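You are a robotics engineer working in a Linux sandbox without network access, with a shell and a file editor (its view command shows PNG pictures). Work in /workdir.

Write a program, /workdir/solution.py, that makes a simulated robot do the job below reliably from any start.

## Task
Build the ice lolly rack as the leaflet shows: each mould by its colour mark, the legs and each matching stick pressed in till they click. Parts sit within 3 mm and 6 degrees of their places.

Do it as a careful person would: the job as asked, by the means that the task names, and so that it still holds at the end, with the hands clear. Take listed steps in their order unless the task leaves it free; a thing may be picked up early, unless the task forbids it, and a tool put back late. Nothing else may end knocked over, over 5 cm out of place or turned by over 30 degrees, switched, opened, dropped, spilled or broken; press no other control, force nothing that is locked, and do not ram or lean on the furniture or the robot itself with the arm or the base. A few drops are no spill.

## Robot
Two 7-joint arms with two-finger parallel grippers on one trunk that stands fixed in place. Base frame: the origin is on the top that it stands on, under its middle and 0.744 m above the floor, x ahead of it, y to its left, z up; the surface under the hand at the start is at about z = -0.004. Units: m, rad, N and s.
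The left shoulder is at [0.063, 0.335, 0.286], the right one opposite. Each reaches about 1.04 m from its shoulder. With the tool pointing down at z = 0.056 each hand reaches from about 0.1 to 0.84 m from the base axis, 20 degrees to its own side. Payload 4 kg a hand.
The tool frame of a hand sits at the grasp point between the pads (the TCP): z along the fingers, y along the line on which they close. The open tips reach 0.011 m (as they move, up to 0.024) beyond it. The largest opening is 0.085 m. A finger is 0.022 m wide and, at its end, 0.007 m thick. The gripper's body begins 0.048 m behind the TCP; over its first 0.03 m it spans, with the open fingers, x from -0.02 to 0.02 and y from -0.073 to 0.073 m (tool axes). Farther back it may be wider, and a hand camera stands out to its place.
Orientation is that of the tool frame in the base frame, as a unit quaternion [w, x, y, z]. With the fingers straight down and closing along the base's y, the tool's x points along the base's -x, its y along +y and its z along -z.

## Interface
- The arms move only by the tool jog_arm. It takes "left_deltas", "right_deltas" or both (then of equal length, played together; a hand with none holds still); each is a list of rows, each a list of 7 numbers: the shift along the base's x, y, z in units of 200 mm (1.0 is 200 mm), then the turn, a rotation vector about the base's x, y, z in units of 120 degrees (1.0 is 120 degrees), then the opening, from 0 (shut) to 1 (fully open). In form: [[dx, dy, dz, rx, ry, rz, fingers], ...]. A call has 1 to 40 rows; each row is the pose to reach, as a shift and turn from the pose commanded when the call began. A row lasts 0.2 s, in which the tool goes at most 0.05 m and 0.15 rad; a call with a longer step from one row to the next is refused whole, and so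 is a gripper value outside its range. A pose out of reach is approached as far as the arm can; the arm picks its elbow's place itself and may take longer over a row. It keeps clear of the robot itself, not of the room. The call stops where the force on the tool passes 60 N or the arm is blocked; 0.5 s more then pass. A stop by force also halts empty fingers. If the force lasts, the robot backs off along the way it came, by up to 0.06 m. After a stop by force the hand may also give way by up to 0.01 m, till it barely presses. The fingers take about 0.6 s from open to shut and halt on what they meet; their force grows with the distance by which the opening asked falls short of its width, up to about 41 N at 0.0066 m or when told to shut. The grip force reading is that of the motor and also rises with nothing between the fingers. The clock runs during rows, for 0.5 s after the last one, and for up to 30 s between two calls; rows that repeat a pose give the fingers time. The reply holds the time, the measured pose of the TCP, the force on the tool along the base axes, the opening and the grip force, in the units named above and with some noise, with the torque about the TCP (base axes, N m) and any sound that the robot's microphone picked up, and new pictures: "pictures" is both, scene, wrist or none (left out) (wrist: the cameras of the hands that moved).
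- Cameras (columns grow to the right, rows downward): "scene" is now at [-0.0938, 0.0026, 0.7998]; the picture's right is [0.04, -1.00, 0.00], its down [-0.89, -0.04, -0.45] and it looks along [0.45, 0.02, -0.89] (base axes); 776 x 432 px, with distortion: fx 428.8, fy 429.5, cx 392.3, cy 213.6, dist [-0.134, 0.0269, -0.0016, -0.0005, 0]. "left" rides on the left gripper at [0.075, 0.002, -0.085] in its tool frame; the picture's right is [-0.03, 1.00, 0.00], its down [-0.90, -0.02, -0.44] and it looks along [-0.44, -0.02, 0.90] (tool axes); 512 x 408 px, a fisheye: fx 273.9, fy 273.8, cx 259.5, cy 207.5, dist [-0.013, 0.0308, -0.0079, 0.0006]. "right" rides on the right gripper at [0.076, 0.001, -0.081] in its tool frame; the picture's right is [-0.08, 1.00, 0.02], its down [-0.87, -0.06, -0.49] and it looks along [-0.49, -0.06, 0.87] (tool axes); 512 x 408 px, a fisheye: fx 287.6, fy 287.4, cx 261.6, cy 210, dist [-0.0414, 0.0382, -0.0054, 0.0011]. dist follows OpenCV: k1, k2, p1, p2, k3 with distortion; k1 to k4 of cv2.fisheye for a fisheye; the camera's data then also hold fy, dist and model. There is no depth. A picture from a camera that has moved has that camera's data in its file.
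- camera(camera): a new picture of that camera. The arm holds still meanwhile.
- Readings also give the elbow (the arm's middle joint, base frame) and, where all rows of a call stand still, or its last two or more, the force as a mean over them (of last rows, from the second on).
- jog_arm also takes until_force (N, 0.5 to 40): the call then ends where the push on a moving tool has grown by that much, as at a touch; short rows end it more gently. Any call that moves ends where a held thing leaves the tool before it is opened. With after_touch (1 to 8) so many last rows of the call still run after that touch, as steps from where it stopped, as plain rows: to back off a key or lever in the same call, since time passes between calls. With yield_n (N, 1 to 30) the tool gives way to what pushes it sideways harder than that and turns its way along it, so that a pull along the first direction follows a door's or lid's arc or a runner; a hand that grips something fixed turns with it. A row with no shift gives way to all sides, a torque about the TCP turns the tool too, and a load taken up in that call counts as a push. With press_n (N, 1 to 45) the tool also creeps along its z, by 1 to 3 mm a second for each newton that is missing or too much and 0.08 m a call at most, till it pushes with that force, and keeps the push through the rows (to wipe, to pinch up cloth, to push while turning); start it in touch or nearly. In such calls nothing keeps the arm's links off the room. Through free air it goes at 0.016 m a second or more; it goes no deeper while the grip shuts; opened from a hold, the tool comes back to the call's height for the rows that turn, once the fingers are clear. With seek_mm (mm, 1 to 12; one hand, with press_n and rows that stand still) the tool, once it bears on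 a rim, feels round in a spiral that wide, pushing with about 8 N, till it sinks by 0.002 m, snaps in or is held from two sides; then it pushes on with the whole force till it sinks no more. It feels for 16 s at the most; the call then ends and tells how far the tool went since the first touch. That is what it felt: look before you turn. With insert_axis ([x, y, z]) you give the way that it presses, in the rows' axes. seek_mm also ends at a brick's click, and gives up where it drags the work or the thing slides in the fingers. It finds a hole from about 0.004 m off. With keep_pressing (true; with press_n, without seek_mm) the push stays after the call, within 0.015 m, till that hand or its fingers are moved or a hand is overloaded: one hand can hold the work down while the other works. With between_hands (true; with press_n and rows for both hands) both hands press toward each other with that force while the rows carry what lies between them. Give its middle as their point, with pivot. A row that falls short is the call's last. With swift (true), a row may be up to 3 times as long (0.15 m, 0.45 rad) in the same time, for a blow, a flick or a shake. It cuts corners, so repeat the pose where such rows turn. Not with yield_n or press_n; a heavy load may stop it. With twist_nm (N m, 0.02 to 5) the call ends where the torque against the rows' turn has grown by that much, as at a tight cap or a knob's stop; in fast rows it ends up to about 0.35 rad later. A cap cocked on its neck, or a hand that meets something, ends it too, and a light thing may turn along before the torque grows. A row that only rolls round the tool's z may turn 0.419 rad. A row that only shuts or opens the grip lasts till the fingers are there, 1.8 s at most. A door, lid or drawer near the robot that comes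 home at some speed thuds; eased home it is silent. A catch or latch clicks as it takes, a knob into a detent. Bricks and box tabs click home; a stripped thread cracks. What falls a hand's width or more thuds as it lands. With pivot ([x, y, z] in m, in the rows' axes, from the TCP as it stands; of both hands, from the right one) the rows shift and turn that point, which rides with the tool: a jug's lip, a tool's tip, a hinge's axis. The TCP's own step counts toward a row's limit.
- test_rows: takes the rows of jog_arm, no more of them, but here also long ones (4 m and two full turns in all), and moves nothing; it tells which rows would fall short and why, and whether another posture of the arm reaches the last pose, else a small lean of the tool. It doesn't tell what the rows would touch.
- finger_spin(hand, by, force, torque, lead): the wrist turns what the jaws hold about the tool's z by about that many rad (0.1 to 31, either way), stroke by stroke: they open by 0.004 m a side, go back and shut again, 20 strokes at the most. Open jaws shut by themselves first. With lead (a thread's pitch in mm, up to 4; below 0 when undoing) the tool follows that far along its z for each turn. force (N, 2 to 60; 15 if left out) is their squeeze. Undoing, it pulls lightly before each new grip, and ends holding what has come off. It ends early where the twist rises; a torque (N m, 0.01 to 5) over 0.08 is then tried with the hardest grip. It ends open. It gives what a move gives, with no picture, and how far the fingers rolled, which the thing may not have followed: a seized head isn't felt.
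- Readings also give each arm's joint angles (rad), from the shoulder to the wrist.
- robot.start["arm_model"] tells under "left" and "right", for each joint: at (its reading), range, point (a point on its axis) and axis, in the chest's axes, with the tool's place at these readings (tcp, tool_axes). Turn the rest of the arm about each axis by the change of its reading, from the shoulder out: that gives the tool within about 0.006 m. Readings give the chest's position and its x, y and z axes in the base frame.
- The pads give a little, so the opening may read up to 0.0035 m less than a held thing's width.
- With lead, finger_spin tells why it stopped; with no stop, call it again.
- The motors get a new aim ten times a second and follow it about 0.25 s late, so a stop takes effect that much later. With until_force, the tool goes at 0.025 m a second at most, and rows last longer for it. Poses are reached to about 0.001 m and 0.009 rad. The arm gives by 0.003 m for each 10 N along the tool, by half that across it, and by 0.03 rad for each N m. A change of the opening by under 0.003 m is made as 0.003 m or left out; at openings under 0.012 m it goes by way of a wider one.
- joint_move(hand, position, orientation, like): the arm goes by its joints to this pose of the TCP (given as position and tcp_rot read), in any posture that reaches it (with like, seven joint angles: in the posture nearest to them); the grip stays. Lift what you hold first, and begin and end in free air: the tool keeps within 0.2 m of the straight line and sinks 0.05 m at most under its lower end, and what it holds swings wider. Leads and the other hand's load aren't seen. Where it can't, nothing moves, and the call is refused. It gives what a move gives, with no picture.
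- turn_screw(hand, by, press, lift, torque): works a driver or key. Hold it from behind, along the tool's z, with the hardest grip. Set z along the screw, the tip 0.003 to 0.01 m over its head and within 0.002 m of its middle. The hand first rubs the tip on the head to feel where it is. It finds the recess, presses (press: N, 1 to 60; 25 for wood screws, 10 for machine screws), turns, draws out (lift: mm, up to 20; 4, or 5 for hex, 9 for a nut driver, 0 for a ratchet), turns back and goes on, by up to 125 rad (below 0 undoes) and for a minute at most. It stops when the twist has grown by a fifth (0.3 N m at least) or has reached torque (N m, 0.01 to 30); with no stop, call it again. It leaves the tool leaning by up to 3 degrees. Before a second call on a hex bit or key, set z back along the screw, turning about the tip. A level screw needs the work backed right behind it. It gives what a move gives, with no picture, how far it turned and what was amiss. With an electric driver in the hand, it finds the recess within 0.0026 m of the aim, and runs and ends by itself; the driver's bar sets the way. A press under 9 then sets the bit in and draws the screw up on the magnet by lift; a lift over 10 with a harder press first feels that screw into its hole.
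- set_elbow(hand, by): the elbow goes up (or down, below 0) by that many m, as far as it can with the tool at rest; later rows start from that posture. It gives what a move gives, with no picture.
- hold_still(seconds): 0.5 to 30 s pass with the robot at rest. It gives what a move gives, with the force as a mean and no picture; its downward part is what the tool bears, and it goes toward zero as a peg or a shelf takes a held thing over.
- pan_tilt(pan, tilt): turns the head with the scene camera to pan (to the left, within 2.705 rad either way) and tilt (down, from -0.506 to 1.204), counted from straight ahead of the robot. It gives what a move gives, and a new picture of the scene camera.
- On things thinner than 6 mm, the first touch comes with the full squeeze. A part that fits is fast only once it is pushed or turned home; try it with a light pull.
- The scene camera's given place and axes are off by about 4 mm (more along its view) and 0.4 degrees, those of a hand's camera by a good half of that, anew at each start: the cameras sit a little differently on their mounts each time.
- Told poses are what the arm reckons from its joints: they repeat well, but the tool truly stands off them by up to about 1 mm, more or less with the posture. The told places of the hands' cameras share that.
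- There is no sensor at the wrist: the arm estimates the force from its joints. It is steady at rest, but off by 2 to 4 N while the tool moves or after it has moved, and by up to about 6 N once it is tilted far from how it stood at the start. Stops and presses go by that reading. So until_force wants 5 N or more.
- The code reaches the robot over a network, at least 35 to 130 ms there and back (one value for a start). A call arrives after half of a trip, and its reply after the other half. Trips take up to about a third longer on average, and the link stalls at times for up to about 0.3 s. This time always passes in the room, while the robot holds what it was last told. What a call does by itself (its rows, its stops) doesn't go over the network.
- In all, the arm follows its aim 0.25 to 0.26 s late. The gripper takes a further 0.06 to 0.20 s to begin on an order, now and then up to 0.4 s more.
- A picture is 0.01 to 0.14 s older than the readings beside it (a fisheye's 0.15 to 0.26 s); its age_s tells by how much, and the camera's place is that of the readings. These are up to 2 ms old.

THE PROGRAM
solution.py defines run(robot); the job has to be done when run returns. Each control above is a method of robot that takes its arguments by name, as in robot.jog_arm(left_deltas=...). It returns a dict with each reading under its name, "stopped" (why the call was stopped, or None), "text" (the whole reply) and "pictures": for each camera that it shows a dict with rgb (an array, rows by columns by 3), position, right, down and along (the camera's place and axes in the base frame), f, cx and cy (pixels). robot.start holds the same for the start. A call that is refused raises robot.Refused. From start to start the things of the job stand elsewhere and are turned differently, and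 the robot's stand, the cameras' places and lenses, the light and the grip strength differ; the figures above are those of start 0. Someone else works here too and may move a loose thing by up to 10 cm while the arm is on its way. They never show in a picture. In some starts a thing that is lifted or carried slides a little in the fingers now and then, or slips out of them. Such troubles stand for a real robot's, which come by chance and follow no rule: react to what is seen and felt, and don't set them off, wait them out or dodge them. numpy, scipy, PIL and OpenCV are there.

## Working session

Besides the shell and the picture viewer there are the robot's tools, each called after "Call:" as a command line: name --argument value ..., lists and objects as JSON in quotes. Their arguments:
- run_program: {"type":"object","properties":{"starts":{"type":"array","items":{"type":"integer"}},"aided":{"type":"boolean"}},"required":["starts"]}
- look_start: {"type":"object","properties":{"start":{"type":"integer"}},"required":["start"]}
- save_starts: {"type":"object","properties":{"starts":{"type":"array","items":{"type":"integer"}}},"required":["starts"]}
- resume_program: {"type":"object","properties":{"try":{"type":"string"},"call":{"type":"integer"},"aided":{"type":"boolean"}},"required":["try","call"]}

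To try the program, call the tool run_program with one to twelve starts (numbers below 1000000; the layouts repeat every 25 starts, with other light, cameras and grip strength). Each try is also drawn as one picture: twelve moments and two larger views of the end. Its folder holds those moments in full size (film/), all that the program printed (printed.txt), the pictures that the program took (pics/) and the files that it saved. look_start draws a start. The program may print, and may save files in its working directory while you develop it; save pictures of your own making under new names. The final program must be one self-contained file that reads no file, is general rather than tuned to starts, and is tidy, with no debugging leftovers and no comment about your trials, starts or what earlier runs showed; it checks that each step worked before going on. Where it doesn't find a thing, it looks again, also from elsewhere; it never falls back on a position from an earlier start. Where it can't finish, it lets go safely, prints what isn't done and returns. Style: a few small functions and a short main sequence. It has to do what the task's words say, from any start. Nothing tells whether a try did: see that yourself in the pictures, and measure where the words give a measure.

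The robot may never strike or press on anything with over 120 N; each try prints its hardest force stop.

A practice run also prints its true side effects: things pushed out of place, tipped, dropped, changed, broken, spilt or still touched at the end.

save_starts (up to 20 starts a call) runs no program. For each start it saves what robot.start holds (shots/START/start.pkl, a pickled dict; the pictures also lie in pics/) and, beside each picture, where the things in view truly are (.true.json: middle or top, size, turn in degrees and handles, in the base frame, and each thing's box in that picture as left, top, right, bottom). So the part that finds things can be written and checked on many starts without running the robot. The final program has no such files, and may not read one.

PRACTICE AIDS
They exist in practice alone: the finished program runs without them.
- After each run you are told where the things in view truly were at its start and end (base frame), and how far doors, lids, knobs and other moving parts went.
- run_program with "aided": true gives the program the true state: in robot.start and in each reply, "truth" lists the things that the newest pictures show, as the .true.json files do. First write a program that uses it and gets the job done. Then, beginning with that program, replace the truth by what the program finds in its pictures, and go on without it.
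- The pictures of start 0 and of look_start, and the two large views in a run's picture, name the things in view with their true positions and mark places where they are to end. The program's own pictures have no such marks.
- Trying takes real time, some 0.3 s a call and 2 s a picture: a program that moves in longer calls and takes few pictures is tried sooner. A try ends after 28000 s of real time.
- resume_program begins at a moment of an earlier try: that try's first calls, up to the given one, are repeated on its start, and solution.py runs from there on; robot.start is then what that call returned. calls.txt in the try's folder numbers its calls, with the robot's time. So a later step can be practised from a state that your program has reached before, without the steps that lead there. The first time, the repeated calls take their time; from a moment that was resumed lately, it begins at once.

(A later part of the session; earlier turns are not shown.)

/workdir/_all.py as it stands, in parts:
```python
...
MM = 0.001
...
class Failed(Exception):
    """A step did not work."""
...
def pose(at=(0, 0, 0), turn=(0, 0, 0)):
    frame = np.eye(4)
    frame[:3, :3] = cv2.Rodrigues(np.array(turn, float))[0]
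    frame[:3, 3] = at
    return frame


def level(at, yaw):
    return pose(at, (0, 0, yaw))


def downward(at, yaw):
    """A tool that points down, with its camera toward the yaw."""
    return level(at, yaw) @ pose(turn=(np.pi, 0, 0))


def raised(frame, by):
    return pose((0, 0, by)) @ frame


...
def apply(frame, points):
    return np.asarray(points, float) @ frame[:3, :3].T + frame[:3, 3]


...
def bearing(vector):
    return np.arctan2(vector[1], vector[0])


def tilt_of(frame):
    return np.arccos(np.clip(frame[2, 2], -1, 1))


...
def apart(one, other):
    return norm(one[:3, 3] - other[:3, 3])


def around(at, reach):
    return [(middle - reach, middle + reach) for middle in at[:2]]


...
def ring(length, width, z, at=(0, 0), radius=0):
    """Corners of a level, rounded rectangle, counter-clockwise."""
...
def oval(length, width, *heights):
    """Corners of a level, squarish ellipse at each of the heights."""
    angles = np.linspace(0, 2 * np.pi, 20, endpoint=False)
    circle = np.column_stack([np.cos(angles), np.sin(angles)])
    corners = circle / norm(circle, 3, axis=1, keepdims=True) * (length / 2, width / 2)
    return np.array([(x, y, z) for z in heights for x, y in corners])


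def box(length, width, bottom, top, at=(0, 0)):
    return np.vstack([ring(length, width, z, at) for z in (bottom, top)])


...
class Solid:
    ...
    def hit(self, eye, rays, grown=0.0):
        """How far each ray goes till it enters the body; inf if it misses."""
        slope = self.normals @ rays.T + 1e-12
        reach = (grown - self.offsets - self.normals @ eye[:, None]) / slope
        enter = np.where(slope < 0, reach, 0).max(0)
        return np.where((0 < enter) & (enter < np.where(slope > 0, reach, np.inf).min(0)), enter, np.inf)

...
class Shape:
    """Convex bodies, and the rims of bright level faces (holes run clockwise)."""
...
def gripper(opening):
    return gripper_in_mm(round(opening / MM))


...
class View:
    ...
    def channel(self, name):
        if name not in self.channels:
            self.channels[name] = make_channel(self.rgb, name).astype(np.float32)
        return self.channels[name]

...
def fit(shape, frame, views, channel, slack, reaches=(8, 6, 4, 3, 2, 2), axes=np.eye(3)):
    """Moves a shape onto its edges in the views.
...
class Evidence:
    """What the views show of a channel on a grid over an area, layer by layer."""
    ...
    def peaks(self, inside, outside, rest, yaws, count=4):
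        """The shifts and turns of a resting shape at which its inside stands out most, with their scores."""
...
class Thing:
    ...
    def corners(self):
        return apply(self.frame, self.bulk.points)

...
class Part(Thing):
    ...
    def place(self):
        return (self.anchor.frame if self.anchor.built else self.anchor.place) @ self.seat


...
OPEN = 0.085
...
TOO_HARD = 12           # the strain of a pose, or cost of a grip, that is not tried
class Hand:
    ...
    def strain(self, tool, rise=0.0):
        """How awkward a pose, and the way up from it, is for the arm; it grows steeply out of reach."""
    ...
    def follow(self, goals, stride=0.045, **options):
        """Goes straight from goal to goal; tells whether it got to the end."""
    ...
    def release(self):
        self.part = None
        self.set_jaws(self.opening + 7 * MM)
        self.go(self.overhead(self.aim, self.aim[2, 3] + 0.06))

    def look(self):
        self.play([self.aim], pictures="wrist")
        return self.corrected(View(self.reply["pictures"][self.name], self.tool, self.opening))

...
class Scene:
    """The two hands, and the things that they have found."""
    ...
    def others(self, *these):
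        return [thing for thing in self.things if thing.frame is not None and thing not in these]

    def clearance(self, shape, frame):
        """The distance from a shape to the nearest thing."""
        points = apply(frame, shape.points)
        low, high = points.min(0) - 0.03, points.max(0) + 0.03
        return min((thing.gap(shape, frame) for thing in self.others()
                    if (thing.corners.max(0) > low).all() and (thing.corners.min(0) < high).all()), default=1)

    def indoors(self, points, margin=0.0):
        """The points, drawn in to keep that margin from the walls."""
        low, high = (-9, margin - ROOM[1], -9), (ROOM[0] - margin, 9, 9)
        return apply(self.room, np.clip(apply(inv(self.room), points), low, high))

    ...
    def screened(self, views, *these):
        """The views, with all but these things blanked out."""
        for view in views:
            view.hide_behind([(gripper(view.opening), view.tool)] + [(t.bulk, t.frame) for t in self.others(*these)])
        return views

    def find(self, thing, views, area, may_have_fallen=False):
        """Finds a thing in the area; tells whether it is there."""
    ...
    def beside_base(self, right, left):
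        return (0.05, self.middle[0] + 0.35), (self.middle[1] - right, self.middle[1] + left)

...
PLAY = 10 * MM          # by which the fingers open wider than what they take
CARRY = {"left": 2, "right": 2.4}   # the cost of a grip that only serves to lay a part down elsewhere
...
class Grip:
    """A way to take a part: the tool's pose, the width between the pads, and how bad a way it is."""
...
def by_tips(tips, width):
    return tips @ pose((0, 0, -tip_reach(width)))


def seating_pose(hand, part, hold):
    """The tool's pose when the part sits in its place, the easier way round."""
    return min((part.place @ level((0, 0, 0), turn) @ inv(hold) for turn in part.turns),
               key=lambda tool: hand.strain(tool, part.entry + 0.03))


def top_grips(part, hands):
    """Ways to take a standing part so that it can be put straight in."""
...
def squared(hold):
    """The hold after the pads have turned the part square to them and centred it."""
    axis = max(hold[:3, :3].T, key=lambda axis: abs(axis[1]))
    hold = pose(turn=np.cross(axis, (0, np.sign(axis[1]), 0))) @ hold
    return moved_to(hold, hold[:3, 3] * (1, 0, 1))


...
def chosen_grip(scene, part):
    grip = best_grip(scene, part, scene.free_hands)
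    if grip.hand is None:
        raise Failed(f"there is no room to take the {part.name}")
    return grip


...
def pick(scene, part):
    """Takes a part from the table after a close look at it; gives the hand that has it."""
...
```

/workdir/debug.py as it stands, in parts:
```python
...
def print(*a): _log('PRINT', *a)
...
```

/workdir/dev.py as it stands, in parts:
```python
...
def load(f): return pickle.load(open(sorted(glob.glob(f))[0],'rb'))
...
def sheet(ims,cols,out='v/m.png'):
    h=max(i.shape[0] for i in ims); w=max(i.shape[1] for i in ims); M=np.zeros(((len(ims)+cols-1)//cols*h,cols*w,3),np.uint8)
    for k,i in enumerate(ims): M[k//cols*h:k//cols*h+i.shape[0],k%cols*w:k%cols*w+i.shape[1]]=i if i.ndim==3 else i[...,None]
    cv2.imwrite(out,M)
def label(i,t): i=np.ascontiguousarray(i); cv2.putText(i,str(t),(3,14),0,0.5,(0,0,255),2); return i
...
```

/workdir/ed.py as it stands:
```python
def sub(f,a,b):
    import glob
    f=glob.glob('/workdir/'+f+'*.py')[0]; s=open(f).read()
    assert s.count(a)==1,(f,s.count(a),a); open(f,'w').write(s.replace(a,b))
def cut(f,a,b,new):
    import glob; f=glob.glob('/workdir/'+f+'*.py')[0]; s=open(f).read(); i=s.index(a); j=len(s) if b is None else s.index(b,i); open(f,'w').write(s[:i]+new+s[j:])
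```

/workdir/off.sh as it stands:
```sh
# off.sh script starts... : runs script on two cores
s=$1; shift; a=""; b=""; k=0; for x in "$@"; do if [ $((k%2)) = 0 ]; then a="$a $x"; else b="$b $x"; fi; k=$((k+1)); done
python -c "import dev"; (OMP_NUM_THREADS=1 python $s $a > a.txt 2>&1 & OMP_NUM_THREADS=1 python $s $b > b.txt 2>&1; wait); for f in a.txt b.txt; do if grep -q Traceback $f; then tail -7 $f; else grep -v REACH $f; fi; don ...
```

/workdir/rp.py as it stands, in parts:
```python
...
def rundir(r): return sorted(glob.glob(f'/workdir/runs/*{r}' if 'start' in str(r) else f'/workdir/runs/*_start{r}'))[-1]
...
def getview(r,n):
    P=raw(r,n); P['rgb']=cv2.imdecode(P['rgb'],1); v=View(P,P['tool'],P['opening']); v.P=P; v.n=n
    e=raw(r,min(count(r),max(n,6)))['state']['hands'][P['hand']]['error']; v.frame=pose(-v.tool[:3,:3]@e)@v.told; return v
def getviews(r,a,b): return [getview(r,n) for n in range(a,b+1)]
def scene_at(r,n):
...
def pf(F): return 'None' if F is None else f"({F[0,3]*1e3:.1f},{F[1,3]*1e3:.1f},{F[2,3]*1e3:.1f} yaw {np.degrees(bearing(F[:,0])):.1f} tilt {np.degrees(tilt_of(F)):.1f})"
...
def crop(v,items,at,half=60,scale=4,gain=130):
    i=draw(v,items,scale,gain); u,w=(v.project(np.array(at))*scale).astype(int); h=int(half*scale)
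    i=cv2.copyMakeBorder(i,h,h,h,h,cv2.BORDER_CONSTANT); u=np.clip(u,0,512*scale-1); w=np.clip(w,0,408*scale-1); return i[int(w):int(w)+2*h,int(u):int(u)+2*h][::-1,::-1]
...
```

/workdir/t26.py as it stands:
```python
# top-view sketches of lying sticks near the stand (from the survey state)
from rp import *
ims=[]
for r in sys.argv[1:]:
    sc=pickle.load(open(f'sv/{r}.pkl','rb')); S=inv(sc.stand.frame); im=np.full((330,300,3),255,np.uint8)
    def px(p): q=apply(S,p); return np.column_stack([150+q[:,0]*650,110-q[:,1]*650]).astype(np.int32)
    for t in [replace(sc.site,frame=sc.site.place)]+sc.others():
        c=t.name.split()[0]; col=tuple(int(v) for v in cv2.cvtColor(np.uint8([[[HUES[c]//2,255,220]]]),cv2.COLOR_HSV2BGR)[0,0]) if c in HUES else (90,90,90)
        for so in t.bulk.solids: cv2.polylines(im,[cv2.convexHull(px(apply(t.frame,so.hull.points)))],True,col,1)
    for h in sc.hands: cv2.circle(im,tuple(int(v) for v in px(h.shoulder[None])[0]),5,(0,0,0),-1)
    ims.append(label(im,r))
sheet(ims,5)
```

```bash
cd /workdir && cat /tmp/bash_jobs.1000/6e0a4d8dd41e/stdout | cut -c1-200; tail -3 /tmp/bash_jobs.1000/6e0a4d8dd41e/stderr; ls sv | tr '\n' ' '
```

```text
100 table err 1.1 size err -0.003
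102 table err 0.6 size err 0.001
104 table err 0.5 size err 0.000
106 table err -0.7 size err -0.001
108 table err -0.3 size err -0.001
110 table err -1.9 size err 0.000 legL:0.54,0.00/1mm bluM:0.30,0.00/2mm
112 table err -2.0 size err 0.003
114 table err -0.2 size err 0.003
116 table err -0.9 size err -0.003
118 table err -1.3 size err -0.001
120 table err -0.5 size err 0.000
122 table err -0.3 size err 0.001
124 table err -0.6 size err 0.000
                                 ~~~~~~~^^^^^
  File "/workdir/rp.py", line 9, in getview
    P=raw(r,n); P['rgb']=cv2.imdecode(P['rgb'],1); v=View(P,P['tool'],P['opening']); v.P=P; v.n=n
  File "/workdir/rp.py", line 6, in raw
    def raw(r,n): return pickle.load(open(f'{rundir(r)}/v{n:03d}.pkl','rb'))
                                     ~~~~^^^^^^^^^^^^^^^^^^^^^^^^^^^^^^^^^^
FileNotFoundError: [Errno 2] No such file or directory: '/workdir/runs/020_start105/v002.pkl'
    sc=pickle.load(open(f'sv/{r}.pkl','rb')); S=inv(sc.stand.frame); im=np.full((330,300,3),255,np.uint8)
                   ~~~~^^^^^^^^^^^^^^^^^^^^
FileNotFoundError: [Errno 2] No such file or directory: 'sv/107.pkl'
100.pkl 101.pkl 102.pkl 103.pkl 104.pkl 105.pkl 106.pkl 108.pkl 110.pkl 112.pkl 114.pkl 116.pkl 118.pkl 120.pkl 122.pkl 124.pkl 
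```

```bash
cd /workdir && python - <<'E'
from ed import sub
sub('rp','''else f'/workdir/runs/*_start{r}'))[-1]''','''else f'/workdir/runs/*_start{r}/ground.pkl'))[-1].replace('/ground.pkl','')''')
sub('rp','''    sc.get=lambda''','''    if os.path.exists(rundir(r)+'/ground.pkl'): sc.bare,sc.spots=pickle.load(open(rundir(r)+'/ground.pkl','rb'))
    sc.get=lambda''')
sub('t26','''pickle.load(open(f'sv/{r}.pkl','rb'))''','scene_at(r,18)')
sub('dry','''pickle.load(open(f'sv/{r}.pkl','rb'))''','scene_at(r,18)')
E
python t26.py 100 101 104 106 107 108 109 110 111 112 114 115 116 118 119 120 121 122 123 124
```

```text
(no output)
```

View /workdir/v/m.png

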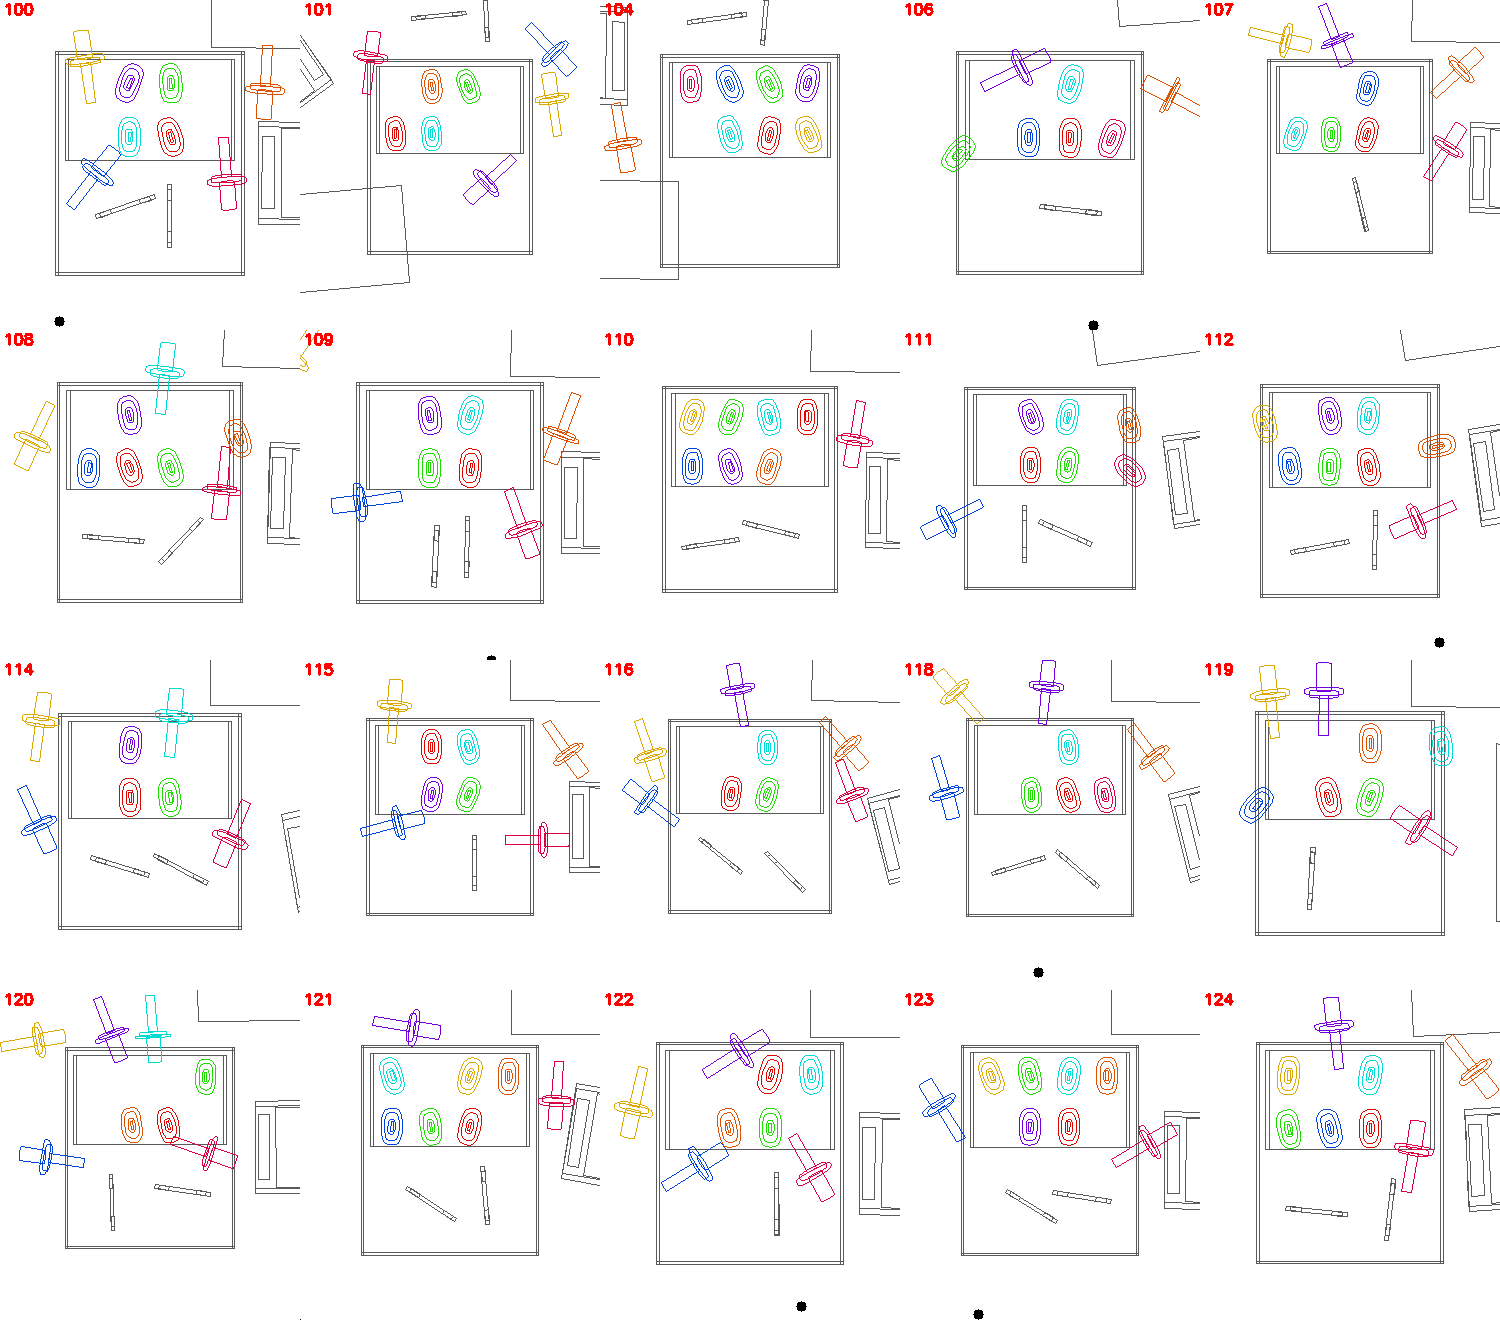

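```bash
cd /workdir && grep -E -A14 "BUILD_IN purple stick" runs/021_start122/log.txt | grep -E "view|grip|recog|grasped|PRINT" | cut -c1-150 | head -24; grep -E -A4 "BUILD_IN purple stick" runs/019_start106/log.txt | grep view | head -2;  grep -E -A4 "BUILD_IN pink stick" runs/019_start108/log.txt | grep view | head -2; grep -E -A4 "BUILD_IN yellow stick" runs/018_start100/log.txt | grep view | head -2
```

```text
[429 991]   grip purple stick NONE
[432 1006]   view 74 left (458.3,380.8,210.5 yaw -83.4 tilt 179.8)
[435 1012]   view 75 left (503.3,471.2,210.9 yaw 31.2 tilt 179.8)
[439 1021]   view 76 left (402.0,473.2,211.1 yaw 145.4 tilt 179.8)
[439 1021]   recognise purple stick  sup 0.66 seen 100 (453.1,441.3,23.4 yaw 31.4 tilt 103.5)  0.3s
[439 1021]   grip purple stick NONE
[439 1021] PRINT there is no room to take the purple stick; trying again
[440 1029]   grip purple stick NONE
[443 1045]   view 77 left (455.5,381.2,210.5 yaw -87.4 tilt 179.8)
[446 1052]   view 78 left (506.6,468.8,211.0 yaw 27.2 tilt 179.7)
[449 1058]   view 79 left (405.6,478.8,210.6 yaw 141.5 tilt 179.7)
[449 1058]   recognise purple stick  sup 0.62 seen 100 (453.2,440.7,22.9 yaw 32.3 tilt 102.5)  0.3s
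[449 1058]   grip purple stick NONE
[449 1058] PRINT there is no room to take the purple stick; trying again
[451 1068]   grip purple stick NONE
[454 1084]   view 80 left (427.4,386.5,210.9 yaw -115.4 tilt 179.8)
[457 1091]   view 81 left (512.9,439.2,210.7 yaw -0.9 tilt 179.5)
[460 1097]   view 82 left (429.6,496.0,210.7 yaw 113.5 tilt 179.6)
[460 1097]   recognise purple stick  sup 0.51 seen 103 (448.3,439.7,12.4 yaw 40.1 tilt 77.9)  0.3s
[460 1097]   grip purple stick left (484.9,406.4,36.2 yaw 158.7 tilt 167.4) w 22.7 cost 7.40 crowd 2.73 carry at [ 4. -9. 44.] 5.5s
[467 1116]   grasped purple stick 0.0139 expected 0.0227
[470 1121] PRINT the purple stick slipped out of the fingers; trying again
[471 1123]   grip purple stick left (395.0,442.6,181.1 yaw -22.5 tilt 167.4) w 14.8 cost 0.29 crowd 0.00 pass at [  0.  -4. -41.] 0.1s
[473 1129]   view 83 left (436.6,425.3,230.6 yaw 59.1 tilt 179.9)
[399 815]   view 73 left (459.7,439.9,207.3 yaw -2.6 tilt 179.6)
[402 822]   view 74 left (460.3,439.5,207.2 yaw -88.2 tilt 179.9)
[574 1204]   view 94 left (344.0,305.1,211.3 yaw -88.1 tilt 179.9)
[577 1210]   view 95 left (344.3,305.5,211.4 yaw -2.1 tilt 179.7)
[614 1266]   view 83 left (495.8,354.6,211.8 yaw 15.2 tilt 179.7)
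[732 1488]   view 93 right (306.3,-106.4,259.9 yaw 7.1 tilt 179.7)
```

```bash
cd /workdir && cat > t27.py <<'E'
from rp import *
ims=[]
for r,name,ns in (('021_start122','purple stick',(74,75,76,81)),('019_start106','purple stick',(73,75,76,77)),('019_start108','pink stick',(94,95,8,12))):
    for n in ns:
        v=getview(r,n); sc=scene_at(r,max(n,ns[0]) if n!=76 and n!=81 else 77); t=sc.get(name); sc.screened([v],t)
        if t.frame is None: t=scene_at(r,ns[0]).get(name)
        ims.append(label(crop(v,[(t.bulk,t.frame)],t.frame[:3,3],60,3),f'{r[-3:]} {n}'))
sheet(ims,4)
E
python t27.py
```

```text
(no output)
```

View /workdir/v/m.png

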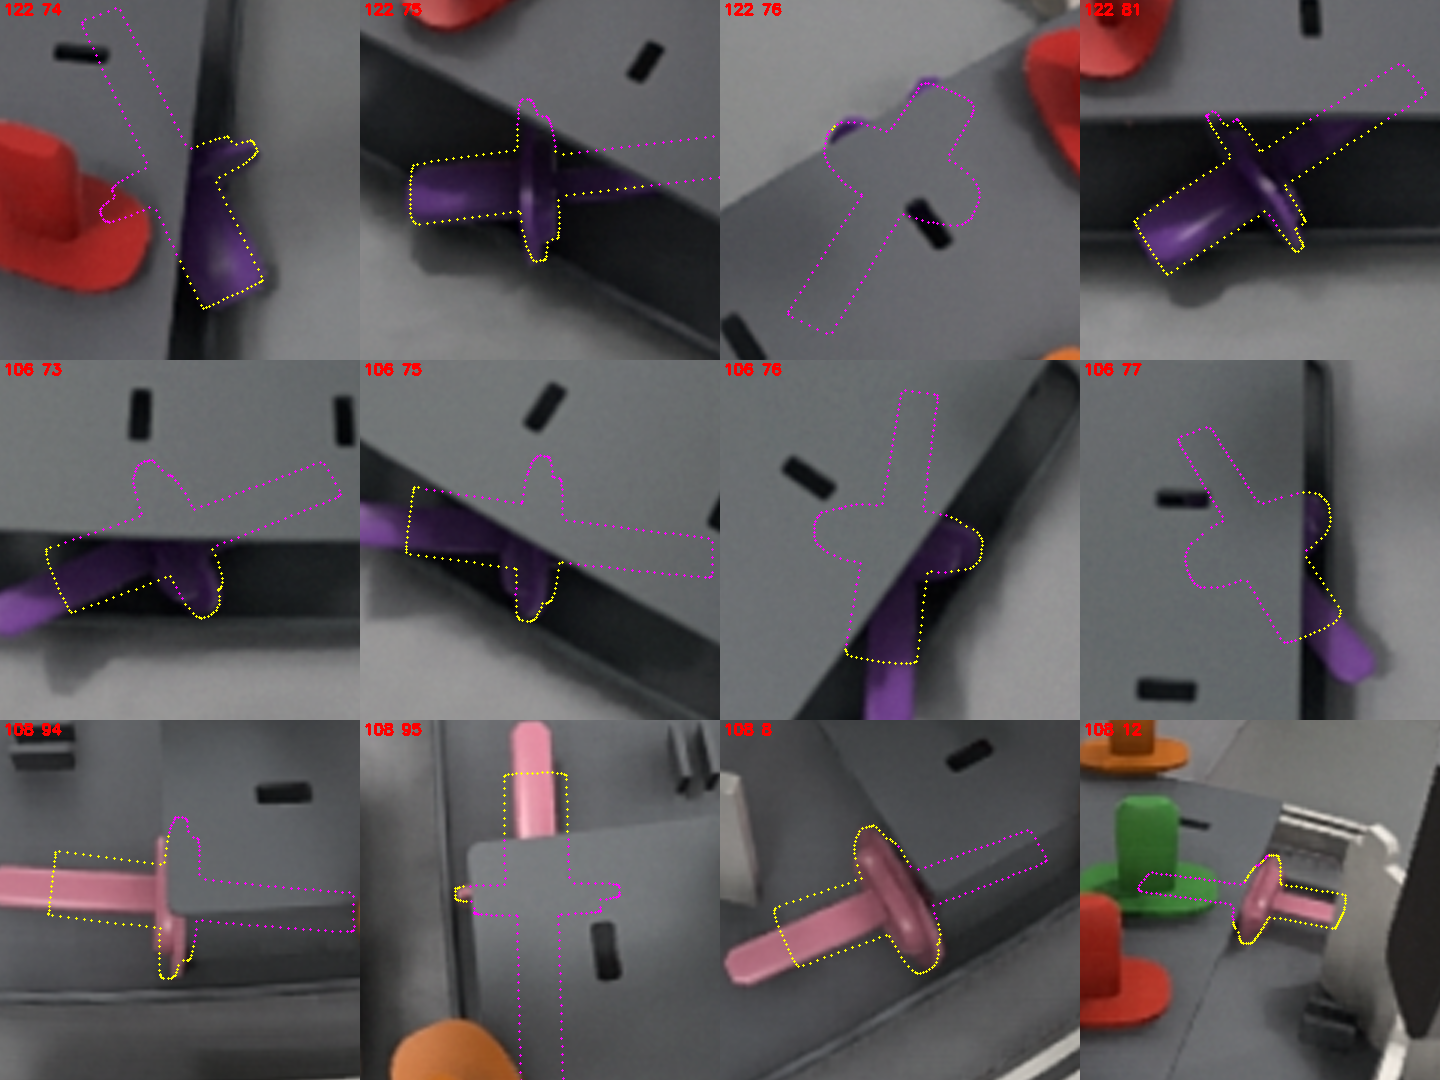

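```bash
cd /workdir && python - <<'E'
from ed import sub, cut
sub('p2_','''    guesses = [guess for rest in look.rests for guess in evidence.peaks(*look.probes, raised(rest, table), yaws)]
''','''    guesses = [guess for rest, half_turn in product(look.rests, np.array_split(yaws, np.ceil(look.period / np.pi)))
               for guess in evidence.peaks(*look.probes, raised(rest, table), half_turn)]
''')
sub('p3_','''    pinches: tuple = ()         # places along it where it can be pinched when it lies
    passing: tuple = (0, 0)     # the range of those that leaves room for the other hand
''','''    passing: tuple = (0, 0)     # the stretch of it where a pinch leaves room for the other hand
''')
sub('p3_','pinches=(13 * MM,), passing=(0, 0.02)','passing=(0.01, 0.018)')
sub('p3_','''width=26 * mm,
                pinches=np.array([-70, -55, -85, -40, -5]) * mm, passing=(-0.1, -0.045))''','''width=26 * mm,
                passing=(-90 * mm, -50 * mm))''')
sub('p3_','''passing=(-62 * mm, -25 * mm), brim=8 * mm, clicks=True,
                pinches=np.array([-38, -30, -46, -54, -60, 20, 30, 38, -20, -66, 45, -70, 0]) * mm)''','''passing=(-56 * mm, -24 * mm), brim=8 * mm, clicks=True)''')
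sub('p3_','''    shape = Shape(scale, [oval(22, 10.4, 3, 43), oval(56, 32, 0, 3), oval(43, 22, -5, 0), box(14, 3, -64, -5)])
''','''    blade = np.vstack([box(14, 3, -59, -5), ring(6, 3, -64)])
    shape = Shape(scale, [oval(22, 10.4, 3, 43), oval(56, 32, 0, 3), oval(43, 22, -5, 0), blade])
''')
cut('p5_','    def clearance(','    def indoors(','''    def clearance(self, shape, frame, *these):
        """The distance from a shape to the nearest thing but these."""
        points = apply(frame, shape.points)
        low, high = points.min(0) - 0.03, points.max(0) + 0.03
        return min((thing.gap(shape, frame) for thing in self.others(*these)
                    if (thing.corners.max(0) > low).all() and (thing.corners.min(0) < high).all()), default=1)

''')
sub('p6_','''CARRY = {"left": 2, "right": 2.4}   # the cost of a grip that only serves to lay a part down elsewhere
''','''CARRY = {"left": 2, "right": 2.4}   # the cost of a grip that only serves to lay a part down elsewhere
''')
sub('p6_','''    purpose: str            # what can be done with the part then: "seat", "pass" or "carry"
''','''    purpose: str            # what can be done with the part then: "seat", "pass" or "carry"
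    out: np.ndarray = None  # the move after which the part can be lifted freely
''')
cut('p6_','def top_grips(','def squared(','''def top_grips(part, hands):
    """Ways to take a standing part so that it can be put straight in, or else nearer to the other hand."""
    for hand, flip, pitch, roll in product(hands, (0, np.pi), np.arange(-3, 4) * 0.17, (0, -0.12, 0.12)):
        tips = pose((0, 0, part.tips + 11 * MM * abs(pitch)), (roll, pitch, 0)) @ downward((0, 0, 0), flip)
        hold = inv(by_tips(tips, part.width))
        tool = part.frame @ inv(hold)
        cost = hand.strain(tool, 0.09) + abs(pitch) + 5 * abs(roll)
        seating = hand.strain(seating_pose(hand, part, squared(hold)), part.entry + 0.03)
        crossing = max(0, hand.side * (part.place[1, 3] - tool[1, 3]))
        yield Grip(hand, tool, part.width, cost + seating + 3 * crossing, "seat")
        yield Grip(hand, tool, part.width, cost + 3 * CARRY[hand.name], "carry")


def waists(part):
    """Level frames across a lying part, with its width there and a cost, where it would not slide out of a pinch."""
    points, axis = apply(part.frame, part.bulk.samples[:, 0]), part.frame[:3, 2]
    for skew, along in product(np.arange(-5, 7) * np.pi / 12, np.arange(-91, 50, 5) * MM):
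        line = level(part.frame[:3, 3], bearing(axis) + skew) @ pose((along, 0, 0))
        x, y, z = apply(inv(line), points).T
        core, padded = np.abs(x) < 5 * MM, np.abs(x) < 13 * MM
        if core.sum() < 8 or np.ptp(y[padded]) > min(np.ptp(y[core]) + 5 * MM, OPEN - 2 * MM):
            continue
        low, high = y[padded].min(), y[padded].max()
        height = min(z[padded & (np.abs(y - side) < MM)].mean() for side in (low, high))
        cost = 0.6 * bool(skew) + 100 * (0.026 - np.ptp(x[padded]) + high - low - np.ptp(y[core]))
        yield line @ pose((0, (low + high) / 2, height)), high - low, cost, None if skew else along


def pinches(part, hands):
    """Ways to pinch a lying part from above."""
    floor, (first, last) = part.corners[:, 2].min(), part.passing
    for (waist, width, cost, along), pitch, depth in product(waists(part), np.arange(-3, 4) * 0.22, (0.01, 0.004)):
        tips = raised(waist, max(-depth, floor + (1.5 + 11 * abs(pitch)) * MM - waist[2, 3]))
        if tips[2, 3] > waist[2, 3] + 5 * MM * abs(pitch):
            continue
        cost += abs(pitch) + 120 * (0.01 + tips[2, 3] - waist[2, 3])
        for hand, flip in product(hands, (0, np.pi)):
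            tool = by_tips(tips @ pose(turn=(0, pitch, 0)) @ downward((0, 0, 0), flip), width)
            dip = -tool[:3, 2] @ part.frame[:3, 2]
            passes = hand.name == "left" and not flip and -0.36 < dip < 0.26 and along and first <= along <= last
            extra = 3 * max(dip, 0) + 20 * abs(along - (first + last) / 2) if passes else CARRY[hand.name]
            yield Grip(hand, tool, width, cost + extra, "pass" if passes else "carry")


def brim_pinches(part, hands):
    """Ways to pinch a lying part's brim by its faces, for which no room is needed beside it."""
    axis = part.frame[:3, 2]
    hub = level(part.frame[:3, 3], bearing(axis)) @ pose(turn=(0, tilt_of(part.frame) - np.pi / 2, 0))
    for hand, flip, pitch in product(hands if part.brim else (), (-np.pi / 2, np.pi / 2), np.arange(-3, 4) * 0.22):
        tips = hub @ downward((-MM, 0, 0), flip) @ pose(turn=(0, pitch, 0)) @ pose((0, 0, -part.brim * (1 + 0.7 * abs(pitch))))
        yield Grip(hand, by_tips(tips, part.brim), part.brim, 0.9 + abs(pitch) + CARRY[hand.name], "carry")


''')
cut('p6_','def crowding(','def chosen_grip(','''def tightness(gap):
    return 2 * max(0, 1 - gap / (5 * MM)) ** 2


def crowding(scene, tool, width, *these):
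    """How near the gripper comes on its way down to the table, the walls and all things but these."""
    shape = gripper(min(width + PLAY, OPEN))
    points = apply(tool, shape.points)
    overhang, gap = norm(scene.indoors(points) - points, axis=1).max(), 1
    for by in (0, 0.025, 0.05, 0.08):
        gap = min(gap, scene.clearance(shape, raised(tool, by), *these))
        if gap < -1.5 * MM or overhang > 0.03 or points[:, 2].min() < scene.table - 3 * MM:
            return np.inf
    return tightness(gap) + 50 * overhang


def way_out(scene, part):
    """The small lift and level shift that free a lying part of whatever is over it."""
    def gap(shift):
        return scene.clearance(part.bulk, pose(shift) @ part.frame, part)

    best, least = (0, 0, 0.014), np.inf
    for heading in np.arange(12) * np.pi / 6:
        cost = 0
        for far in np.arange(0, 0.13, 0.01):
            shift = np.array([far * np.cos(heading), far * np.sin(heading), 0.014])
            cost += far and 1 + tightness(gap(shift))
            if cost >= least:
                break
            if all(gap(shift + (0, 0, by)) > 6 * MM for by in np.arange(0.01, 0.12, 0.01)):
                best, least = shift, cost
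    return pose(best)


def best_grip(scene, part, hands):
    """The grip that costs least; one like a grip that has been tried costs more."""
    best, out = Grip(None, None, 0, TOO_HARD, None), pose() if part.stands else way_out(scene, part)
    grips = top_grips(part, hands) if part.stands else [*pinches(part, hands), *brim_pinches(part, hands)]
    for grip in sorted(grips, key=lambda grip: grip.cost):
        if grip.cost >= best.cost:
            break
        grip.cost += sum(norm(tool - grip.tool) < 0.4 and apart(tool, grip.tool) < 8 * MM for tool in part.tried) / 2
        if not part.stands:
            grip.cost += max(grip.hand.strain(tool, 0.15) for tool in (grip.tool, out @ grip.tool))
        if grip.cost < best.cost:
            grip.cost += crowding(scene, grip.tool, grip.width)
        if grip.cost < best.cost and out[:2, 3].any():
            grip.cost += crowding(scene, out @ grip.tool, grip.width - PLAY, part)
        best = min(best, grip, key=lambda grip: grip.cost)
    return replace(best, out=out)


''')
sub('p7_','''    hand.part, hand.hold, hand.clicked = part, squared(inv(hand.tool) @ part.frame), False
    hand.purpose = grip.purpose if abs(hand.opening - grip.width) < 4 * MM else "carry"
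''','''    hand.part, hand.hold, hand.clicked = part, inv(hand.tool) @ part.frame, False
    hand.purpose = grip.purpose if abs(hand.opening - grip.width) < 4 * MM else "carry"
    if hand.purpose != "carry":
        hand.hold = squared(hand.hold)
''')
cut('p7_','def way_out(','def pick(','')
sub('p7_','''    if not part.stands and scene.stand.frame is not None:
        lifted = raised(hand.aim, 0.01)
        hand.follow([lifted, pose(way_out(scene.stand, part, hand.aim)) @ lifted], 5 * MM, until_force=10)
''','''    if not part.stands:
        free = grip.out @ hand.aim
        hand.follow([raised(hand.aim, grip.out[2, 3]), free], 4 * MM, until_force=10)
        if apart(hand.tool, free) > 5 * MM:
            hand.release()
            raise Failed(f"the {part.name} is caught")
''')
sub('debug','''{g.purpose} at''','''out {(g.out[:2,3]*1e3).round()} {g.purpose} at''')
sub('dry',"'rack',sum","'out',(g.out[:2,3]*1e3).round(),'rack',sum")
sub('dry',"Scene.search=lambda *a:None;","Scene.search=lambda *a:None; Scene.screened=lambda *a:None;")
E
cat > t28.py <<'E'
# re-recognise lying sticks from survey views, then grips with the rack built
from rp import *
for r in sys.argv[1:]:
    sc=scene_at(r,18); vs=getviews(r,1,17)
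    for t in sc.sticks:
        if t.frame is not None and not t.stands:
            old=t.frame; sc.find(t,vs,around(old[:3,3],.05)); d=np.degrees(np.arccos(min(1,old[:3,2]@t.frame[:3,2])))
            if d>6 or apart(old,t.frame)>.003: print(r,t.name,pf(old),'->',pf(t.frame))
    del sc.get; pickle.dump(sc,open(f'sv/{r}.pkl','wb'))
E
sed -i "s/scene_at(r,18)/pickle.load(open(f'sv\/{r}.pkl','rb'))/" dry.py; time sh off.sh t28.py $(seq 100 124)
```

```text
100 yellow stick (466.4,346.9,25.7 yaw 105.1 tilt 74.9) -> (447.6,340.6,19.4 yaw -77.4 tilt 106.6)
108 pink stick (344.4,305.4,18.8 yaw -92.9 tilt 79.0) -> (342.7,305.0,19.0 yaw 89.1 tilt 94.9)
117 orange stick (497.2,173.4,26.1 yaw 63.9 tilt 112.1) -> (502.0,186.2,11.9 yaw 37.2 tilt 83.9)
real	0m55.858s
user	1m46.242s
sys	0m0.839s
```

```bash
cd /workdir && cat > t29.py <<'E'
from rp import *
import _all
def cover(shape,frame,views,channel):
    total=0
    for view in views:
        local=inv(frame)@view.frame; eye,rays=local[:3,3],view.rays@local[:3,:3].T
        near=eye@eye-(rays@eye)**2<shape.radius**2
        if not near.any(): continue
        inside=np.min([s.hit(eye,rays[near]) for s in shape.solids],0)<view.free[near]
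        c=cv2.resize(view.channel(channel),view.free.shape[::-1])[near][inside]
        total+=(np.minimum(c/0.15,2)-1).sum()
    return total
for r,name in (('100','yellow'),('106','purple'),('108','pink'),('117','orange'),('122','purple')):
    sc=scene_at(r,18); vs=getviews(r,1,17); t=sc.get(name+' stick'); look=t.look; views=sc.screened(vs,t)
    radius = norm(np.vstack(look.probes), axis=1).max()
    ev=Evidence(views,look.cue,sc.beside_base(.05,.8),look.step,radius); yaws=np.arange(-np.pi,np.pi,2*look.step/radius)
    G=sorted([g for rest,h in product(look.rests,np.array_split(yaws,2)) for g in ev.peaks(*look.probes,raised(rest,sc.table),h)],key=lambda g:-g[0])
    M=[(k,s,fit(look.shape,f,views,look.channel,(.01,.01,.003,look.tilt,look.tilt,.2,0))) for k,(s,f) in enumerate(G[:18])]
    print(r,name,[(x['centre'],x['yaw'],x['tilt']) for v in vs for x in v.P['truth'] or [] if t.name in x['name']][:1])
    for k,s,m in sorted(M,key=lambda x:-x[1]*x[2].support**2)[:4]: print('  ',k,f'{s:.2f} {m.support:.2f} {m.seen} cover {cover(look.shape,m.frame,views,look.channel):.0f}',pf(m.frame),(apply(m.frame,(0,0,-.0105))*1e3).round())
E
python t29.py
```

```text
100 yellow [([0.458, 0.343, 0.022], -168.0, 106)]
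   1 0.10 0.34 76 cover 79 (466.4,347.2,25.8 yaw 104.5 tilt 75.0) [457. 345.  23.]
   11 0.08 0.29 54 cover 65 (446.0,340.4,21.1 yaw 107.0 tilt 76.3) [436. 337.  19.]
   2 0.10 0.20 103 cover 12 (473.6,345.4,26.4 yaw -75.5 tilt 107.3) [483. 348.  30.]
   8 0.09 0.21 87 cover 55 (471.2,333.3,24.6 yaw 128.3 tilt 75.1) [463. 327.  22.]
106 purple []
   2 0.09 0.41 65 cover 86 (460.1,439.3,14.7 yaw 25.4 tilt 75.4) [456. 448.  12.]
   1 0.09 0.39 88 cover 135 (464.0,430.8,14.5 yaw -150.0 tilt 108.1) [469. 422.  18.]
   3 0.08 0.37 69 cover 53 (457.7,447.3,13.4 yaw 12.2 tilt 105.7) [456. 457.  16.]
   0 0.09 0.34 71 cover 56 (457.7,447.1,13.3 yaw 13.5 tilt 105.9) [455. 457.  16.]
108 pink []
   0 0.08 0.36 94 cover 163 (344.4,305.4,18.9 yaw -92.8 tilt 78.9) [355. 305.  17.]
   2 0.08 0.32 99 cover 134 (345.6,302.8,26.1 yaw -93.3 tilt 103.4) [356. 302.  29.]
   7 0.06 0.24 115 cover 62 (319.8,308.9,16.2 yaw -87.8 tilt 78.1) [330. 309.  14.]
   13 0.05 0.24 68 cover 98 (347.0,317.8,14.6 yaw -67.7 tilt 76.1) [356. 322.  12.]
117 orange [([0.49, 0.179, 0.03], 61.0, 114)]
   2 0.13 0.32 142 cover 414 (498.3,176.0,25.7 yaw 58.4 tilt 112.6) [490. 181.  30.]
   4 0.12 0.25 111 cover 203 (526.2,180.5,11.3 yaw -78.4 tilt 78.9) [536. 183.   9.]
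   9 0.10 0.26 138 cover 260 (502.1,186.1,11.9 yaw 37.3 tilt 83.8) [496. 194.  11.]
   0 0.14 0.20 123 cover 77 (483.6,175.9,56.9 yaw -5.1 tilt 7.6) [485. 176.  47.]
122 purple []
   6 0.08 0.70 77 cover 195 (451.9,440.1,27.0 yaw 33.8 tilt 103.7) [446. 449.  30.]
   8 0.08 0.67 77 cover 197 (451.9,440.0,27.0 yaw 34.0 tilt 103.7) [446. 448.  29.]
   0 0.11 0.56 77 cover 182 (452.2,441.3,12.8 yaw 32.3 tilt 78.6) [447. 450.  11.]
   4 0.10 0.36 95 cover 129 (455.2,414.9,17.7 yaw 164.4 tilt 75.5) [452. 405.  15.]
```

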